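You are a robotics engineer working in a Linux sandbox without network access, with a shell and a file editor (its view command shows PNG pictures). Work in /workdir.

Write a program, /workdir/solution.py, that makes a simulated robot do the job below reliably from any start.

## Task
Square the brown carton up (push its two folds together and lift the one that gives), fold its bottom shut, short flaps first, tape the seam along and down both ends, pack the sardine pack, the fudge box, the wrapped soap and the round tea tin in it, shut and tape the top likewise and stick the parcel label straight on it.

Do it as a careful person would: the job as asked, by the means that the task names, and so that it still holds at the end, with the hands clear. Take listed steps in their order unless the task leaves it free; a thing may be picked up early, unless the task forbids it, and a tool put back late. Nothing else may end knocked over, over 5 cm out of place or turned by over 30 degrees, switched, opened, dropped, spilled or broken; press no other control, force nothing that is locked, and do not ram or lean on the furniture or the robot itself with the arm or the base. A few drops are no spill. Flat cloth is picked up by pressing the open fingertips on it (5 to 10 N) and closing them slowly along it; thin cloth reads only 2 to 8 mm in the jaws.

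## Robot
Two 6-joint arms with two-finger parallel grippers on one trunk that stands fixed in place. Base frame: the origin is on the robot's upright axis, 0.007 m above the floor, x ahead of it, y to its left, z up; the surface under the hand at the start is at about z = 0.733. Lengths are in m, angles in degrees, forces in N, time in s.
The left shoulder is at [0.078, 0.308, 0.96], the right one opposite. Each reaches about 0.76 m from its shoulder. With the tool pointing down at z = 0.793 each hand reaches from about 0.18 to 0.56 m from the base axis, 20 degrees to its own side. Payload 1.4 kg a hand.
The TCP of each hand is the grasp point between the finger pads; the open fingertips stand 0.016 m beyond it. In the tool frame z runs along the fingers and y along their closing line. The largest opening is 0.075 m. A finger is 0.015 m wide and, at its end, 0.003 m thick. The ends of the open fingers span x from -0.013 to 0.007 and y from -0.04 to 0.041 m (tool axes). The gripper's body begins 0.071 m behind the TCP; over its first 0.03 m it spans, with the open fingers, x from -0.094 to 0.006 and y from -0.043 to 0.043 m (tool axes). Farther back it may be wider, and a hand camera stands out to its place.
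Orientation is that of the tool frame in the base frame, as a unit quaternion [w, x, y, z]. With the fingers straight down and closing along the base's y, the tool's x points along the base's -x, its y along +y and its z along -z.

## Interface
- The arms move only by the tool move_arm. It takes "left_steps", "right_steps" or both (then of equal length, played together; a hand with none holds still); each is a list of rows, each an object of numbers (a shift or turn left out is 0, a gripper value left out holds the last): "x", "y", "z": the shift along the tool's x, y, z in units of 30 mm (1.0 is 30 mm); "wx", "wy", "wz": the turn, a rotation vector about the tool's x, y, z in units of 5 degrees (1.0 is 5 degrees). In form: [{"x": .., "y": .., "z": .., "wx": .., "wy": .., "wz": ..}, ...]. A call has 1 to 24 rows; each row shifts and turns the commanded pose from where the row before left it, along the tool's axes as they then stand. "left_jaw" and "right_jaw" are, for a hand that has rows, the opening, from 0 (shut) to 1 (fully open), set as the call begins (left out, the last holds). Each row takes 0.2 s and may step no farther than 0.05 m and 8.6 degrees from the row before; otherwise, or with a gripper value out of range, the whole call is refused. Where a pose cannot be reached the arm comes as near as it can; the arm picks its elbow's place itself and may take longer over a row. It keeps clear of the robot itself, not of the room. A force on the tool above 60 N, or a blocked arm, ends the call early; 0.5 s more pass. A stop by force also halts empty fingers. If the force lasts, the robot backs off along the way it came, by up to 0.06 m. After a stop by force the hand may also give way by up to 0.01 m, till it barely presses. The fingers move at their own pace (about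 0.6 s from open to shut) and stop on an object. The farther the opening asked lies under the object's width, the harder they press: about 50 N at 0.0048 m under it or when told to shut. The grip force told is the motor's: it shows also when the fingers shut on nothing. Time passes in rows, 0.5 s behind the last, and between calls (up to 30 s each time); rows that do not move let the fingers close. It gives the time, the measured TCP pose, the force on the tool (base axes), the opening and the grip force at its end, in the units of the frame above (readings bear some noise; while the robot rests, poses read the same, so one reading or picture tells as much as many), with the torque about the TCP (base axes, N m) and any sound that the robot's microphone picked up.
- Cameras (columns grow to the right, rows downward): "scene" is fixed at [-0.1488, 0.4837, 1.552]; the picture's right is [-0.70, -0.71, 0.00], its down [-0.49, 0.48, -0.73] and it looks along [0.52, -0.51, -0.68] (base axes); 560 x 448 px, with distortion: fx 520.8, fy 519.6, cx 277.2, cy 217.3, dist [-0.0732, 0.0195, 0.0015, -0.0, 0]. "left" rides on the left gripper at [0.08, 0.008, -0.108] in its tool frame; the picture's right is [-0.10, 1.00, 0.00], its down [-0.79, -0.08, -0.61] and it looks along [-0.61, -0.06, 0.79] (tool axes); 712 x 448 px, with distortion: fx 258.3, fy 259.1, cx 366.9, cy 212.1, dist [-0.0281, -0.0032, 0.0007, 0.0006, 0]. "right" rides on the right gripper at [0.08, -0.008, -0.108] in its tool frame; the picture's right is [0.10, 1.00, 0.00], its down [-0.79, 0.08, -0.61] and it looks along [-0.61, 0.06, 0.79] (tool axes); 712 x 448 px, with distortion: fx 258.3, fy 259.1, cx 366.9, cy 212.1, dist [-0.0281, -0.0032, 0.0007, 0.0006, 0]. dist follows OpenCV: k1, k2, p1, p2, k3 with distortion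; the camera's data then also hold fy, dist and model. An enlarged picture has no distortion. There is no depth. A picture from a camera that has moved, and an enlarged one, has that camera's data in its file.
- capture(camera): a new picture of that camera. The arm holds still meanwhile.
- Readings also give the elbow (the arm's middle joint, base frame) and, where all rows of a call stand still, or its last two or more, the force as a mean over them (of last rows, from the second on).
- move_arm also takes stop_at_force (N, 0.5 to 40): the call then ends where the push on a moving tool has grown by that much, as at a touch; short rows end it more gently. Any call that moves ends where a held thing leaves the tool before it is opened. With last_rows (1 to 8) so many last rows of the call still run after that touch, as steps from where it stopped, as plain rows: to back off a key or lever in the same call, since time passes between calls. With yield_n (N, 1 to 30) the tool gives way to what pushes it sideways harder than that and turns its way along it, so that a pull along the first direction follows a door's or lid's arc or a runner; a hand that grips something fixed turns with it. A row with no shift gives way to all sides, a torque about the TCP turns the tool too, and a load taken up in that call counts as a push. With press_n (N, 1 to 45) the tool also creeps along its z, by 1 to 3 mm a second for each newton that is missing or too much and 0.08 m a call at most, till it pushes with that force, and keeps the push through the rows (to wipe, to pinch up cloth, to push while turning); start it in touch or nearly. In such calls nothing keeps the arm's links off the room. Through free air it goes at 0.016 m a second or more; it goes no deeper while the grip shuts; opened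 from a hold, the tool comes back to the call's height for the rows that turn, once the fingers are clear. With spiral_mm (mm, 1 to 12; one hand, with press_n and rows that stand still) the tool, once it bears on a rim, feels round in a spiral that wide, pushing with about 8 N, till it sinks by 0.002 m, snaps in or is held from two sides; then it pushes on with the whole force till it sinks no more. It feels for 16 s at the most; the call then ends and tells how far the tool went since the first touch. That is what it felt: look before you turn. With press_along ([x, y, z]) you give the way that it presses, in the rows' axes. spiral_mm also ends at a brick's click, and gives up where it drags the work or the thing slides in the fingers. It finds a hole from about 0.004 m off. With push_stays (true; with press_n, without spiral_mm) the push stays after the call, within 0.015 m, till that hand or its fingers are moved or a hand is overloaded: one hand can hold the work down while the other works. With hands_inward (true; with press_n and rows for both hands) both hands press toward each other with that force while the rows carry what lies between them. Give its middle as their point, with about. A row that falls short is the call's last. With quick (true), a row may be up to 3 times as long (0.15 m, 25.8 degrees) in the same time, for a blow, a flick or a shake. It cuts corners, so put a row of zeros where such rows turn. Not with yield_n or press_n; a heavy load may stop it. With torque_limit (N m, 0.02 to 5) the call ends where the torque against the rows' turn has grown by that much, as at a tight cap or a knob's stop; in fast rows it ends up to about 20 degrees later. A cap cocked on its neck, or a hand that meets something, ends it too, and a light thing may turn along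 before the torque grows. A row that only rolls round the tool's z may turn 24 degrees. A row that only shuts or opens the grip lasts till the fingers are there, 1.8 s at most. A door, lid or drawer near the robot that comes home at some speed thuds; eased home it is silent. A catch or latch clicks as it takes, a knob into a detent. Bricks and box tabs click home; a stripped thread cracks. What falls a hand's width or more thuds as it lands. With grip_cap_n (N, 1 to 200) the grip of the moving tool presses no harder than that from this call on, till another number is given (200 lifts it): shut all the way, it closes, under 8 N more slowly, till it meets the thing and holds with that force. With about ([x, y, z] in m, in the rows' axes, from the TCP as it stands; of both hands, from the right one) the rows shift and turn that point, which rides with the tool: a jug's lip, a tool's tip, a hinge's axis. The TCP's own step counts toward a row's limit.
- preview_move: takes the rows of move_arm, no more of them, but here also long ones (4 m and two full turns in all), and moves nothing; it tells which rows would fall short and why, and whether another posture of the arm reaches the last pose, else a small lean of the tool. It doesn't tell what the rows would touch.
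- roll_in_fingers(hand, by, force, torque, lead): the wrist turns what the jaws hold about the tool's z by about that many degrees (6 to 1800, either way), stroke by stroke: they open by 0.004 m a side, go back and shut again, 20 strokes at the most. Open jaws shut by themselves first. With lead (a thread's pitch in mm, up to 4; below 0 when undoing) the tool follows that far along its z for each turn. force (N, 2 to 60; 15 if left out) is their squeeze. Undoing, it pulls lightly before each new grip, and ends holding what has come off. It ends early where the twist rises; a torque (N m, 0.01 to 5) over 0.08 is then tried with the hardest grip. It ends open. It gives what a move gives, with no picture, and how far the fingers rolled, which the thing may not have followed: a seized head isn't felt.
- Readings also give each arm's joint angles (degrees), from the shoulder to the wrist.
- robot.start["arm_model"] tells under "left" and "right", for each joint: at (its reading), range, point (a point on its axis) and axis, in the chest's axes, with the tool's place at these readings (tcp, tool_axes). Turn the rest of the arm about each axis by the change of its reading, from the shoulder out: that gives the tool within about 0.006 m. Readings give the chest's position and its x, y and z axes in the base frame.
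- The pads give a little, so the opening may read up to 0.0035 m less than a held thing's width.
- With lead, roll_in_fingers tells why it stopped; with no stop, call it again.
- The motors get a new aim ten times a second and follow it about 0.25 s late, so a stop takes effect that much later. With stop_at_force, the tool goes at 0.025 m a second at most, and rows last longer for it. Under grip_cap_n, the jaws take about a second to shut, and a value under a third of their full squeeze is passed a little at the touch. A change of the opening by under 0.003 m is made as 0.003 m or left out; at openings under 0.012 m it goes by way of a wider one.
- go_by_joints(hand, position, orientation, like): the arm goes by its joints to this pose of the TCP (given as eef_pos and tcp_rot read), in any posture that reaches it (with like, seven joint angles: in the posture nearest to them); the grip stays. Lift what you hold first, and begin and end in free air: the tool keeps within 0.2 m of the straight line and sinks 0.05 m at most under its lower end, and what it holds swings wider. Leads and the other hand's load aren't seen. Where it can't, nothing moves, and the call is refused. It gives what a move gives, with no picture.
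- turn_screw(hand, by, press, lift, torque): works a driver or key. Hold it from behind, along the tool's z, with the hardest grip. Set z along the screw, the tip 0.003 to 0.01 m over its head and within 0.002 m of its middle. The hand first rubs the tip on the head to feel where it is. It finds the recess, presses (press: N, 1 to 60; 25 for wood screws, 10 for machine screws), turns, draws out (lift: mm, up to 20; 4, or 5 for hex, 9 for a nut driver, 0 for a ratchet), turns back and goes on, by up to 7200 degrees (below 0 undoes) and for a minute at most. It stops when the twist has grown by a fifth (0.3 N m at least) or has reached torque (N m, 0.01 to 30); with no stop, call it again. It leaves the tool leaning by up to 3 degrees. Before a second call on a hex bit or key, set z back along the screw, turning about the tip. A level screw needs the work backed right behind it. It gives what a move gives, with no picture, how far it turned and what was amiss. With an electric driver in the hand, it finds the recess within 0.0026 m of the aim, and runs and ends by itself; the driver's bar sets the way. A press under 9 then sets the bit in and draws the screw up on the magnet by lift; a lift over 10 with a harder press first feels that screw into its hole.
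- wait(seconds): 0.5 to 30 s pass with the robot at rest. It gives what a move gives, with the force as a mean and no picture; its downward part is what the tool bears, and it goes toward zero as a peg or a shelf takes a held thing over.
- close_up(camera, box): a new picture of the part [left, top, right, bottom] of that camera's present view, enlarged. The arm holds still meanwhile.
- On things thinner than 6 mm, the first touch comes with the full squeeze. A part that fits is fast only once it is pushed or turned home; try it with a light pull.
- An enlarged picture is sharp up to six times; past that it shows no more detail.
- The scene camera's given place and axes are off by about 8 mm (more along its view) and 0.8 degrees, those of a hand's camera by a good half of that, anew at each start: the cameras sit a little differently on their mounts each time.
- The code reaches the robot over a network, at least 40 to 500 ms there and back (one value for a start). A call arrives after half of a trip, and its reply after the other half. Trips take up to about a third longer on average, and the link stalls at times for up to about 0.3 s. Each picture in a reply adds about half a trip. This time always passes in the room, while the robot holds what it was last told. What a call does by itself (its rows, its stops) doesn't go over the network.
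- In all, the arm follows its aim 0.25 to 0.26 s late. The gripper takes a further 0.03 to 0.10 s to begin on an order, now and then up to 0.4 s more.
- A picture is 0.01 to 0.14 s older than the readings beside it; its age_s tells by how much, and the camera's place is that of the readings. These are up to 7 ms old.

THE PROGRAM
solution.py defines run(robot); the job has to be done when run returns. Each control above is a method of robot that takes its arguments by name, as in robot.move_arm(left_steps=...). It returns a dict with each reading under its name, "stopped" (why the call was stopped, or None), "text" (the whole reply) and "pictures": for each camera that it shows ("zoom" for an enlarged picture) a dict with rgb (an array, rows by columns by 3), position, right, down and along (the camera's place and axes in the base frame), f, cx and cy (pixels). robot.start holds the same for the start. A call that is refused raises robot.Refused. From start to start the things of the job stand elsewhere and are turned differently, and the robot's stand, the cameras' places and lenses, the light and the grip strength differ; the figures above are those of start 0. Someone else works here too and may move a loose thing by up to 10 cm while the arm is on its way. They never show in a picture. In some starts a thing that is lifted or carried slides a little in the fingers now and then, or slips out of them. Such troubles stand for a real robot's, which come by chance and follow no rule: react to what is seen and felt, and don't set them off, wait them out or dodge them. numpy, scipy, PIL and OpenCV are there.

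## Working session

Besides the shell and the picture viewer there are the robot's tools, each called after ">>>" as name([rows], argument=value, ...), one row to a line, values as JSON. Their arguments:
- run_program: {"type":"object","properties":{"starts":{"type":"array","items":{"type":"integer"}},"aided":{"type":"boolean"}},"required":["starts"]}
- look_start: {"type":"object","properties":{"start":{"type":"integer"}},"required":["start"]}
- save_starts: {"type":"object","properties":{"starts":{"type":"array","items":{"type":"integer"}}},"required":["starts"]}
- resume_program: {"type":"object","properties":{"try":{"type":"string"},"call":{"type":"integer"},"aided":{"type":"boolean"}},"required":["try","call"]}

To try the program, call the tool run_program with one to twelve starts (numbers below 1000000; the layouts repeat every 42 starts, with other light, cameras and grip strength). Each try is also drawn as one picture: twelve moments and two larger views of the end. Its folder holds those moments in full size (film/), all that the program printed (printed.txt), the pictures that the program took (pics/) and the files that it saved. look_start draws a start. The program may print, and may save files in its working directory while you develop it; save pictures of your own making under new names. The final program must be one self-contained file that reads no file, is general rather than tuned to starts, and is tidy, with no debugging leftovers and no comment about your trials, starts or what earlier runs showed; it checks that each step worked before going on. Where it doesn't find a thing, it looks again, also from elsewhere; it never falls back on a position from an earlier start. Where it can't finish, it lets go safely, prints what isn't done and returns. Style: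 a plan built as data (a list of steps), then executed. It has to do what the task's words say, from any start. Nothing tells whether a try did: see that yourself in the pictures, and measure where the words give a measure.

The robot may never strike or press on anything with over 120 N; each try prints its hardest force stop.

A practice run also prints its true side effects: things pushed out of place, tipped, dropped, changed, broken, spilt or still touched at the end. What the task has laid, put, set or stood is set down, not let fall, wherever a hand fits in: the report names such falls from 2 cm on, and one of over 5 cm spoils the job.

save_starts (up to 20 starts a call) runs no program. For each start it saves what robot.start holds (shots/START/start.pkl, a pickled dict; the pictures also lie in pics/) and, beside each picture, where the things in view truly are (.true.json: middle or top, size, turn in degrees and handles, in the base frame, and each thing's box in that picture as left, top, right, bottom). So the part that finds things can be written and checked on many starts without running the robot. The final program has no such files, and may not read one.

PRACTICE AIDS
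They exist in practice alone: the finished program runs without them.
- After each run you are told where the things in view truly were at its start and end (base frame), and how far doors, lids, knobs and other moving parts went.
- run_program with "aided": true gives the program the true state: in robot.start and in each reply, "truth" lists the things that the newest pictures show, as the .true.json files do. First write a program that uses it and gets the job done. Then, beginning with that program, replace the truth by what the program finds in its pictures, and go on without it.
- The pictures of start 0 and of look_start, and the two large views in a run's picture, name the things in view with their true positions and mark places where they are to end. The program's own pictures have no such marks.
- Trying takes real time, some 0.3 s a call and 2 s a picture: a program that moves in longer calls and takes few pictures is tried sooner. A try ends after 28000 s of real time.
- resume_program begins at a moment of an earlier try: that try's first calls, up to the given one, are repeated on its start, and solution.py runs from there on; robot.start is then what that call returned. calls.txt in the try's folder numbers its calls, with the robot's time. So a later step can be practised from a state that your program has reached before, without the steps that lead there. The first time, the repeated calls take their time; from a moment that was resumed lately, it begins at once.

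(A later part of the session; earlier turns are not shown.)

```bash
cd /workdir; ls; wc -l p/*.py; cat solution.py
```

```text
L.sh
dry.py
l.sh
ov.py
p
pic.py
pics
runs
shots
solution.py
src
start0
sub.py
t
tile.py
top.py
v
   120 p/arms.py
   178 p/closer.py
   305 p/former.py
   118 p/geometry.py
   182 p/handler.py
    78 p/harness.py
   113 p/models.py
   139 p/mover.py
   191 p/planner.py
   207 p/rig.py
   250 p/sight.py
   134 p/survey.py
   125 p/taper.py
    19 p/trace_dev.py
  2159 total
import os; os.environ['OPENBLAS_NUM_THREADS']='1'
import sys; sys.path.insert(0,'/workdir/p')
from taper import *
import harness
PLAN=[('calibrate',2),('lay_handy',2),('open_up',2),('square',2),('crease_short',2),('fold_short',1,'bottom'),('fold_long',1,'bottom'),('tape',1,'bottom'),('return_gun',1)]
def run(robot):
    j,i=harness.begin(Taper,robot)
    for k,(name,tries,*a) in enumerate(PLAN):
        if k<i: continue
        for attempt in range(tries):
            try: getattr(j,name)(attempt,*a); harness.checkpoint(j,k+1,name); break
            except Failed as e:
                log('FAILED',name,e)
                if attempt==tries-1: return
                j.back_off()
```

```bash
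cd /workdir; cat p/rig.py p/planner.py
```

```text
from models import *

# ---------------------------------------------------------------- driving the robot

CAMERAS = SIDES + ("scene",)
OPEN, GENTLY = 0.075, 0.025

# The whole trim holds that of each arm, and then the scene camera's nudge.
ARM_SPREAD = np.repeat([0.009, 0.04, 0.0045, 0.007, 0.0025, 0.007], 3)
TRIM_SPREAD = np.r_[ARM_SPREAD, ARM_SPREAD, 0.008, 0.008, 0.014, [0.014] * 3]
TRIM_OF = {"left": slice(0, 18), "right": slice(18, 36), "scene": slice(36, 42)}

# What a hand carries, in the tool frame: balls that cover it, its weight and where that acts, and the point that it works with;
# then its name, the thing itself, and the tool's pose in its level frame.
Load = namedtuple("Load", "balls weight middle point name thing grip", defaults=(np.zeros((0, 4)), 0.0, TIP, TIP, None, None, None))
Shot = namedtuple("Shot", "camera picture joints openings")


class Failed(Exception):
    """Something did not go as it should; the step may be tried again."""


def trimmed_eye(shot, trim):
    own = trim[..., TRIM_OF[shot.camera]]
    if shot.camera == "scene":
        return pose(shot.picture["position"], axes(shot.picture["along"], shot.picture["right"])) @ nudge(own)
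    arm = Arm(shot.camera, own)
    return arm.forward(shot.joints[shot.camera] + arm.offsets) @ arm.mount


def trim_effect(shot, trim):
    """How each value of the trim nudges the shot's camera."""
    return offset(trimmed_eye(shot, trim), trimmed_eye(shot, trim + 1e-4 * np.eye(len(trim)))).T / 1e-4


class Rig:
    """The robot with true poses in and out: it makes up for joint offsets, friction and softness."""

    def __init__(self, robot):
        self.robot, self.reply, self.sounds = robot, robot.start, ""
        self.scene = robot.start["pictures"]["scene"]
        self.set_trim(0 * TRIM_SPREAD, np.diag(TRIM_SPREAD ** 2))
        self.greys = {camera: [] for camera in CAMERAS}
        self.load = {side: Load() for side in SIDES}
        self.friction = {side: FRICTION for side in SIDES}
        self.restart()

    def set_trim(self, trim, doubt):
        self.trim, self.trim_doubt = trim, doubt
        self.arms = {side: Arm(side, trim[TRIM_OF[side]]) for side in SIDES}

    def restart(self):
        """Take the measured poses as the commanded ones."""
        self.sent = {side: self.reading(side) for side in SIDES}
        self.aim = {side: self.joints(side) for side in SIDES}
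        self.drag, self.bias = ({side: np.zeros(6) for side in SIDES} for _ in range(2))
        self.push = {side: np.zeros(3) for side in SIDES}

    def call(self, control, **arguments):
        try:
            reply = getattr(self.robot, control)(**arguments)
        except self.robot.Refused as refusal:
            raise Failed(f"{control} was refused: {refusal}") from refusal
        peek("call", self, control, reply)  #D
        if "left_eef_pos" in reply:
            self.reply = reply
        self.sounds += " ".join(line for line in reply["text"].split("\n") if "heard" in line)
        return reply

    def reading(self, side):
        return pose(self.reply[side + "_eef_pos"], Rotation.from_quat(np.roll(self.reply[side + "_tcp_rot"], -1)).as_matrix())

    def joints(self, side):
        return AS_READ[side].inverse(self.reading(side))[0] + self.arms[side].offsets

    def hand(self, side):
        return self.arms[side].forward(self.joints(side))

    def point(self, side):
        """Where the fingertips, or the working point of what they hold, are."""
        return apply(self.hand(side), self.load[side].point)

    def lag(self, side):
        """From the working point to where it should be."""
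        return apply(self.arms[side].forward(self.aim[side]), self.load[side].point) - self.point(side)

    def opening(self, side):
        return self.reply[side + "_grip_width"]

    def give(self, side, q, force):
        """How far the joints yield under the hand's load and this push."""
        load = self.load[side]
        torque = np.einsum("...ij,...i", self.arms[side].jacobian(q, load.point), force) + load.weight * self.arms[side].jacobian(q, load.middle)[..., 2, :]
        return torque / STIFFNESS

    def rubbing(self, side, q):
        """How far friction holds the joints back, going the way they last went."""
        return self.drag[side] * self.friction[side] * [1, 1 + 0.8 * max(math.sin(q[1]), -0.3), 1, 1, 1, 1]

    def effort(self, side):
        """The force that the working point exerts, as the joints' yielding shows it."""
        q = self.joints(side)
        strain = AS_READ[side].inverse(self.sent[side])[0] + self.arms[side].offsets - q - self.give(side, q, np.zeros(3)) - self.rubbing(side, q)
        return np.linalg.lstsq(self.arms[side].jacobian(q, self.load[side].point).T / (STIFFNESS * FRICTION)[:, None], strain / FRICTION, rcond=None)[0]

    def leads(self, side, path, forces):
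        """By how much the command must run ahead of each joint vector, against friction and softness."""
        at, drags = self.joints(side), []
        for q in path + 0.2 * (self.give(side, path, forces) - self.give(side, path, self.push[side])):
            moving = 1 - np.exp(-((q - at) / 0.004) ** 2)
            self.drag[side] = self.drag[side] + moving * (np.sign(q - at) - self.drag[side])
            at = at + moving * (q - at)
            drags.append(self.rubbing(side, q))
        return np.array(drags) + self.bias[side] - self.arms[side].offsets + self.give(side, path, forces)

    def learn_friction(self, side):
        """After a move through free air: joints that fell short have more friction than was thought."""
        short = np.clip((self.aim[side] - self.joints(side)) * self.drag[side] ** 3, -0.015, 0.015)
        self.friction[side] = np.clip(self.friction[side] + 0.2 * short, 0.3 * FRICTION, 2.5 * FRICTION)

    def play(self, paths, push=None, jaws=None, **options):
        """Take the arms through joint vectors, one a row, while their pushes change to the given ones."""
        commands = {}
        for side, path in paths.items():
            forces = np.linspace(self.push[side], (push or {}).get(side, np.zeros(3)), len(path) + 1)[1:]
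            least = np.maximum(LOW[side], np.radians([-180, -90, -74, -90, -86, -120]))
            wanted = np.clip(path + self.leads(side, path, forces), least + 0.02, HIGH[side] - [0.02, 0.02, 0.02, 0.02, 0.05, 0.02])
            commands[side] = np.vstack([AS_READ[side].inverse(self.sent[side])[0], wanted])
            self.aim[side], self.push[side] = path[-1], forces[-1]
        steps = [gap(P[:-1], P[1:]) for side, Q in commands.items() for P in [AS_READ[side].forward(Q)]]
        parts = np.max([np.maximum(far / 0.046, turned / 8) for far, turned in steps], 0).astype(int) + 1
        poses = {side: AS_READ[side].forward(np.concatenate([np.linspace(a, b, n + 1)[1:] for a, b, n in zip(Q, Q[1:], parts)]))
                 for side, Q in commands.items()}
        options.update({side + "_jaw": float(np.clip(width / OPEN, 0, 1)) for side, width in (jaws or {}).items()})
        for first in range(0, parts.sum(), 24):
            for side, P in poses.items():
                P = np.array([self.sent[side], *P[first:first + 24]])
                rows = offset(P[:-1], P[1:]) / np.repeat([0.03, math.radians(5)], 3)
                options[side + "_steps"] = [dict(zip(("x", "y", "z", "wx", "wy", "wz"), row)) for row in rows.tolist()]
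                self.sent[side] = P[-1]
            reply = self.call("move_arm", **options)
            log("     strain", {k: (mm(gap(self.sent[k], self.reading(k))[0]), round(gap(self.sent[k], self.reading(k))[1])) for k in poses}, parts.sum()) if max(gap(self.sent[k], self.reading(k))[0] for k in poses) > 0.1 else None  #D
            if reply["stopped"] or "out of reach" in reply["text"]:
                self.restart()
                raise Failed(reply["stopped"] or "a pose was out of reach")

    def move(self, goals, speed=0.12, rest=0, **options):
        """Move hands in straight lines to a pose each, or through equally many."""
        ways = {side: np.array([self.arms[side].forward(self.aim[side]), *np.reshape(goal, (-1, 4, 4))]) for side, goal in goals.items()}
        steps = [gap(P[:-1], P[1:]) for P in ways.values()]
        parts = np.max([np.maximum(far, turned / 250) / (0.2 * speed) for far, turned in steps], 0).astype(int) + 1
        paths = {}
        for side, P in ways.items():
            poses = np.concatenate([blend(A, B, np.linspace(0, 1, n + 1)[1:]) for A, B, n in zip(P, P[1:], parts)] + [P[-1:]] * rest)
            paths[side], margin = self.arms[side].inverse(poses)
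            if margin.min() < -8:
                raise Failed(f"the {side} arm cannot go that way")
        self.play(paths, **options)

    def creep(self, goals, within=0.003, tries=3, most=12.0, loose=None, **options):
        """Move, then make up for what the hands lack, but not along the loose ways or beyond a force. True if they got there."""
        for left in range(tries)[::-1]:
            self.move(goals, **options)
            goals, lacks = {side: self.arms[side].forward(self.aim[side]) for side in goals}, {}
            for side, goal in goals.items():
                ways = np.reshape((loose or {}).get(side, []), (-1, 3))
                goal = pose(-ways.T @ ways @ self.lag(side)) @ goal
                far, turned = gap(goal @ pose(self.load[side].point), self.hand(side) @ pose(self.load[side].point))
                if max(far, 0.0012 * turned) > within:
                    lacks[side] = np.clip(self.arms[side].inverse(goal)[0] - self.joints(side), -0.15, 0.15)
            if not lacks:
                return True
            for side, lack in lacks.items() if left else ():
                strain = np.linalg.norm(self.effort(side) - self.push[side]) / most
                self.bias[side] = (self.bias[side] + lack * (lack * self.drag[side] > 0)) / max(1, strain)
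        return False

    def grip(self, side, width, force=200):
        """Set the jaws and give the opening that they come to. Opening leaves the cap on their force as it is."""
        cap = {} if width else {"grip_cap_n": force}
        self.play({side: np.array([self.aim[side]] * (4 if force > 50 else 10))}, self.push, {side: width}, **cap)
        return self.opening(side)

    def wait(self, seconds):
        self.call("wait", seconds=seconds)

    def snapshot(self, camera, picture):
        return Shot(camera, picture, {side: self.joints(side) - self.arms[side].offsets for side in SIDES}, {side: self.opening(side) for side in SIDES})

    def shoot(self, camera, around=None):
        """A new picture; the scene camera's is enlarged to the points given."""
        if around is not None and camera == "scene":
            size = np.array(self.scene["rgb"].shape[1::-1])
            local = apply(inv(trimmed_eye(self.snapshot(camera, self.scene), self.trim)), around)
            pixels = local[:, :2] / local[:, 2:] * self.scene["f"] + [self.scene["cx"], self.scene["cy"]]
            half = size * np.clip((0.5 * np.ptp(pixels, axis=0) + 25) / size, 0.1, 0.5).max()
            middle = np.clip((pixels.min(0) + pixels.max(0)) / 2, half, size - half)
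            box = np.r_[middle - half, middle + half].astype(int).tolist()
            return self.snapshot(camera, self.call("close_up", camera=camera, box=box)["pictures"]["zoom"])
        return self.snapshot(camera, self.call("capture", camera=camera)["pictures"][camera])

    def view(self, shot):
        effect, camera = trim_effect(shot, self.trim), shot.camera
        play = np.repeat([0.0004, 0.0004] if camera == "scene" else [0.0015, 0.005], 3)
        lumps = [lump for side in SIDES for lump in self.arms[side].lumps(shot.joints[side] + self.arms[side].offsets, shot.openings[side], side == camera)]
        return View(shot.picture, trimmed_eye(shot, self.trim), np.linalg.cholesky(effect @ self.trim_doubt @ effect.T + np.diag(play ** 2)),
                    lumps, np.median(self.greys[camera], 0) if self.greys[camera] else None)
from rig import *

# ---------------------------------------------------------------- planning moves

# One moment of a move: a pose for each candidate, the jaws' opening, the solids to keep off,
# those that the fingertips may touch, balls that cover what is held, and the other arm's joints.
Stage = namedtuple("Stage", "poses opening solids touched held other", defaults=((), np.zeros((0, 4)), None))
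Choice = namedtuple("Choice", "cost side poses index")


def tool_turns():
    """An even spread of tool orientations, from level to straight down."""
    n = np.arange(160) + 0.5
    z = 0.05 - 1.05 * n / len(n)
    ways = np.c_[np.sqrt(1 - z * z) * np.cos(2.39996 * n), np.sqrt(1 - z * z) * np.sin(2.39996 * n), z]
    return (axes(ways, X)[:, None] @ rot(Z, np.arange(0, 360, 20))).reshape(-1, 3, 3)


ANY_TURN = tool_turns()


def tip_at(point, R):
    """Tool poses that put the fingertips at the point."""
    return pose(point - R @ TIP, R)


def balls_round(solids, frame):
    """Balls that roughly cover solids, in the given frame."""
    balls = []
    for solid in moved(inv(frame), solids):
        r = max(min(solid.half), 0.008)
        inside = np.maximum(np.array(solid.half) - r, 0) * (1 if solid.sides == 4 else 0.8)
        centres = grid(*[np.linspace(-h, h, int(2 * h / (r + 0.025)) + 2) if h > 0.005 else [0] for h in inside])
        balls.append(np.c_[apply(solid.pose, centres), np.full(len(centres), r)])
    return np.concatenate(balls)


def viewpoints(side, target, distances, elevations):
    """Tool poses whose camera sees the target just beyond the fingertips."""
    far, around, down, roll = grid(distances, range(0, 360, 15), elevations, range(0, 360, 20)).T
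    looking = rot(Z, around) @ rot(Y, down + 90)
    return pose(target - far[:, None] * looking[:, :, 2], looking @ rot(Z, roll) @ rot(X, -18)) @ inv(MOUNT[side])


def stacked(stages):
    return np.array(np.broadcast_arrays(*[np.reshape(stage.poses, (-1, 4, 4)) for stage in stages]))


def cheapest(choices):
    return min(choices, key=lambda choice: choice[0])


class Planner(Rig):
    """Knows where the things are, and finds postures and ways that keep off them."""

    def __init__(self, robot):
        super().__init__(robot)
        self.table, self.things = 0.74, {}

    def solids(self, *but):
        return [solid for name, thing in self.things.items() if name not in but for solid in shape(name, thing)]

    def cramp(self, side, Q, stage, room=None):
        """How much each ball of the arm lacks of its clearance at each joint vector: 0 for nothing, 1 at a touch."""
        hand = np.vstack(hand_parts(stage.opening) + [stage.held])
        centres, radii = self.arms[side].balls(Q, hand)
        behind = np.ones(len(radii))
        behind[:len(hand)] = np.r_[TIP[2] - hand[:len(hand) - len(stage.held), 2], np.full(len(stage.held), 0.009)]
        want = np.clip(0.3 * behind, 0.004, 0.022) if room is None else np.full(len(radii), room)
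        firm = (behind > 0.01) | (room is not None)
        lack = np.maximum(1 - (centres[..., 2] - radii - self.table - 1.5 * (room or 0)) / want, 0) * firm
        flat = centres.reshape(-1, len(radii), 3)
        middles = flat.mean(0)
        sweep = np.linalg.norm(flat - middles, axis=2).max(0) + radii + want
        for solids, counted in ((list(stage.solids) + TRUNK, True), (stage.touched, firm)):
            for solid in solids:
                near = np.flatnonzero((distance(middles, solid) < sweep) & counted)
                if len(near):
                    lack[..., near] = np.maximum(lack[..., near], 1 - (distance(centres[..., near, :], solid) - radii[near]) / want[near])
        big = np.flatnonzero((radii > 0.0075) | (behind < 0.005))
        own = big[big < len(hand)]
        upper = carry(self.arms[side].frames(Q)[1], np.outer([0, 0.06, 0.12, 0.18], [0, 0, 1, 0]))
        pole = SHOULDER[side] + np.outer([-0.09, -0.04, 0.02], Z)
        for others, size in ((upper, 0.045), (pole, 0.062)):
            apart = np.linalg.norm(centres[..., own, None, :] - others[..., None, :, :], axis=-1).min(-1) - radii[own] - size
            lack[..., own] = np.maximum(lack[..., own], 1.5 - apart / 0.03)
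        if stage.other is not None:
            other = OTHER[side]
            others, sizes = self.arms[other].balls(stage.other, np.vstack(hand_parts(self.opening(other)) + [self.load[other].balls]))
            mine = centres[..., big, :]
            apart = np.sqrt(np.maximum((mine ** 2).sum(-1)[..., None] + (others ** 2).sum(-1) - 2 * mine @ others.T, 0))
            lack[..., big] = np.maximum(lack[..., big], 1 - ((apart - sizes).min(-1) - radii[big]) / 0.03)
        return lack

    def rate(self, side, stages, prefer=0.0, stay=0.01, slack=np.inf):
        """What each candidate costs in reach and clearance; those that cannot come within slack of the best get no cost."""
        Q, margin = self.arms[side].inverse(stacked(stages))
        margin = np.minimum(margin, 84 - np.degrees(np.abs(Q[..., 4]))).min(0)
        cost = prefer + 2 * np.maximum(0, 1 - margin / 20) ** 2 + (12 - margin) * (margin < 2) + stay * ((Q[0] - self.aim[side]) ** 2).sum(-1)
        cost = cost + 10 * (np.abs(np.diff(Q, axis=0)) > 2.2).any((0, 2))
        order, total = np.argsort(cost), np.full(len(cost), np.inf)
        for first in range(0, min(len(order), 1500), 150):
            batch = order[first:first + 150]
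            if first and cost[batch[0]] > min(total.min() + slack, cost.min() + 10):
                break
            lack = np.array([self.cramp(side, q[batch], stage).max(-1) for q, stage in zip(Q, stages)])
            total[batch] = cost[batch] + 4 * lack.max(0) ** 2
            if total[batch].min() == total.min():  #D
                n = total[batch].argmin()  #D
                self.why = (side, round(total.min(), 2), "margin", round(margin[batch[n]]), "lack", lack[:, n].round(1), "q", np.degrees(Q[0, batch[n]]).round())  #D
        return total

    def choose(self, side, stages, prefer=0.0, stay=0.01):
        """The candidate that is best within reach and clear of things at all stages."""
        total = self.rate(side, stages, prefer, stay, -0.2)
        WHYS[total.min()] = self.why  #D
        return Choice(total.min(), side, stacked(stages)[:, total.argmin()], total.argmin())

    def route(self, side, goal, stage):
        """Joint vectors, a row apart, along a smooth way to the goal that keeps off everything."""
        start, chance = self.aim[side], np.random.default_rng(int(10 * self.reply["time"]))

        def ways(bows, count):
            u = (0.5 - 0.5 * np.cos(np.linspace(0, math.pi, count)))[:, None]
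            return start + u * (goal - start) + np.hstack([9 * u * (1 - u) ** 3, 16 * (u - u * u) ** 2, 9 * u ** 3 * (1 - u)]) @ bows

        ends = self.cramp(side, np.array([start, goal]), stage, 0.03)
        ends = np.maximum(ends, np.minimum(0.3, ends.max(1, keepdims=True)))
        places = self.arms[side].forward(np.array([start, goal]))[:, :3, 3]

        def costs(bows):
            Q = ways(bows, 26)[:, 1:-1]
            away = np.linalg.norm(self.arms[side].forward(Q)[..., None, :3, 3] - places, axis=-1)
            lack = np.maximum(self.cramp(side, Q, stage, 0.03) - (ends * np.clip(1.1 - away[..., None] / 0.15, 0, 1)).max(-2), 0).max(-1)
            low = np.minimum(np.maximum(self.arms[side].limits()[0] + 0.1, [-3, -1.3, -1.2, -3, -1.3, -3]), np.minimum(start, goal))
            high = np.maximum(np.minimum(self.arms[side].limits()[1] - 0.1, [3, 3, 3, 3, 1.3, 3]), np.maximum(start, goal))
            beyond = np.maximum(0, np.maximum(low - Q, Q - high)).sum((1, 2))
            length = np.linalg.norm(np.diff(Q, axis=1) * [1, 1, 1, 0.5, 0.5, 0.3], axis=2).sum(1)
            return 5 * (lack ** 2).sum(1) + 20 * beyond, length, lack.max(1)

        raised = np.array([[0, -0.3, 0, 0.3, 0, 0], [0, 0, -0.3, 0.3, 0, 0], [0, -0.3, -0.1, 0, 0, 0], [0, -0.3, 0.15, 0, 0, 0]])
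        bows = np.concatenate([np.zeros((1, 3, 6))] + [raised[:, None] * np.array(shares)[:, None] * size for size in (0.4, 1, 1.8)
                                                       for shares in ((1, 0, 0), (0, 0, 1), (0.8, 0, 0.8))])
        for width in (0.3, 0.2, 0.4, 0.15, 0.3, 0.1, 0.15, 0.07, 0.05, 0.03):
            harm, length, worst = costs(bows)
            order = np.argsort(harm + length)
            best = bows[order[0]]
            if harm[order[0]] < 0.1:
                break
            noise = chance.normal(size=(50, 3, 6)) * width * chance.uniform(0.1, 1, (50, 3, 1))
            bows = np.concatenate([bows[order[:5]], bows[order[np.arange(50) % 5]] * chance.uniform(0.8, 1.1, (50, 1, 1)) + noise])
        if harm[order[0]] > 0.3:  #D
            log("   route", side, "harm", harm[order[0]], "worst", worst[order[0]], "ends", ends, "length", length[order[0]])  #D
        if worst[order[0]] > 0.9:
            raise Failed(f"the {side} arm has no free way")
        Q = ways(best, 100)
        far, turned = gap(self.arms[side].forward(Q[:-1]), self.arms[side].forward(Q[1:]))
        rows = np.r_[0, np.cumsum(np.max([far / 0.04, turned / 7, np.abs(np.diff(Q, axis=0)).max(1) / 0.17], 0))]
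        at = np.linspace(0, rows[-1], int(rows[-1]) + 2)[1:]
        return np.transpose([np.interp(np.r_[at[:-1], rows[-1] - min(0.3, 0.3 * rows[-1]), rows[-1]], rows, column) for column in Q.T])

    def go(self, side, goal, opening=None, but=()):
        """Take a hand through free air to a pose."""
        widest = max(self.opening(side), opening or 0)
        stage = Stage(goal, widest, self.solids(*but), (), self.load[side].balls, self.joints(OTHER[side]))
        self.bias[side] = np.zeros(6)
        self.play({side: self.route(side, self.arms[side].inverse(goal)[0], stage)}, jaws=None if opening is None else {side: opening})
        if not self.load[side].weight:
            self.learn_friction(side)

    def drawn_back(self, side, start, up):
        """A pose this much higher that the hand can go straight to."""
        steps = np.c_[grid((-0.06, -0.03, 0, 0.03, 0.06), (-0.06, -0.03, 0, 0.03, 0.06)), np.full(25, up)]
        stages = [Stage(pose(share * steps) @ start, self.opening(side), (), self.solids(), self.load[side].balls, self.joints(OTHER[side]))
                  for share in (0.3, 0.6, 1)]
        return self.choose(side, stages, 5 * np.hypot(*steps[:, :2].T)).poses[-1]

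    def lookout(self, side, target, far=0.42, aside=0.3):
        """Take a hand out of the other's way, to where its camera sees the target."""
        poses = viewpoints(side, target, far * np.array([0.7, 0.85, 1, 1.15, 1.3]), (35, 45, 55, 65, 75))
        eyes = (poses @ MOUNT[side])[:, :3, 3] - target
        prefer = (30 * (np.linalg.norm(eyes, axis=1) - far) ** 2 + 4 * (unit(eyes)[:, 2] - 0.75) ** 2
                  + 60 * np.maximum(0, aside - SIGN[side] * (poses[:, 1, 3] - target[1])) ** 2
                  + 200 * np.maximum(0, self.table + 0.24 - poses[:, 2, 3]) ** 2 + 200 * np.maximum(0, 0.15 - poses[:, 0, 3]) ** 2)
        Q, margin = self.arms[side].inverse(poses)
        fair = margin > min(0, margin.max() - 5)
        poses, prefer = poses[fair], prefer[fair]
        parts = self.arms[side].balls(Q[fair], hand_parts(0)[3])[0] - target
        prefer += np.maximum(0, 1 - np.linalg.norm(np.cross(parts, unit(self.scene["position"] - target)), axis=2) / 0.2).mean(1) * 3
        stage = Stage(poses, OPEN, self.solids(), other=self.joints(OTHER[side]))
        self.go(side, self.choose(side, [stage], prefer, 0.03).poses[0])
```

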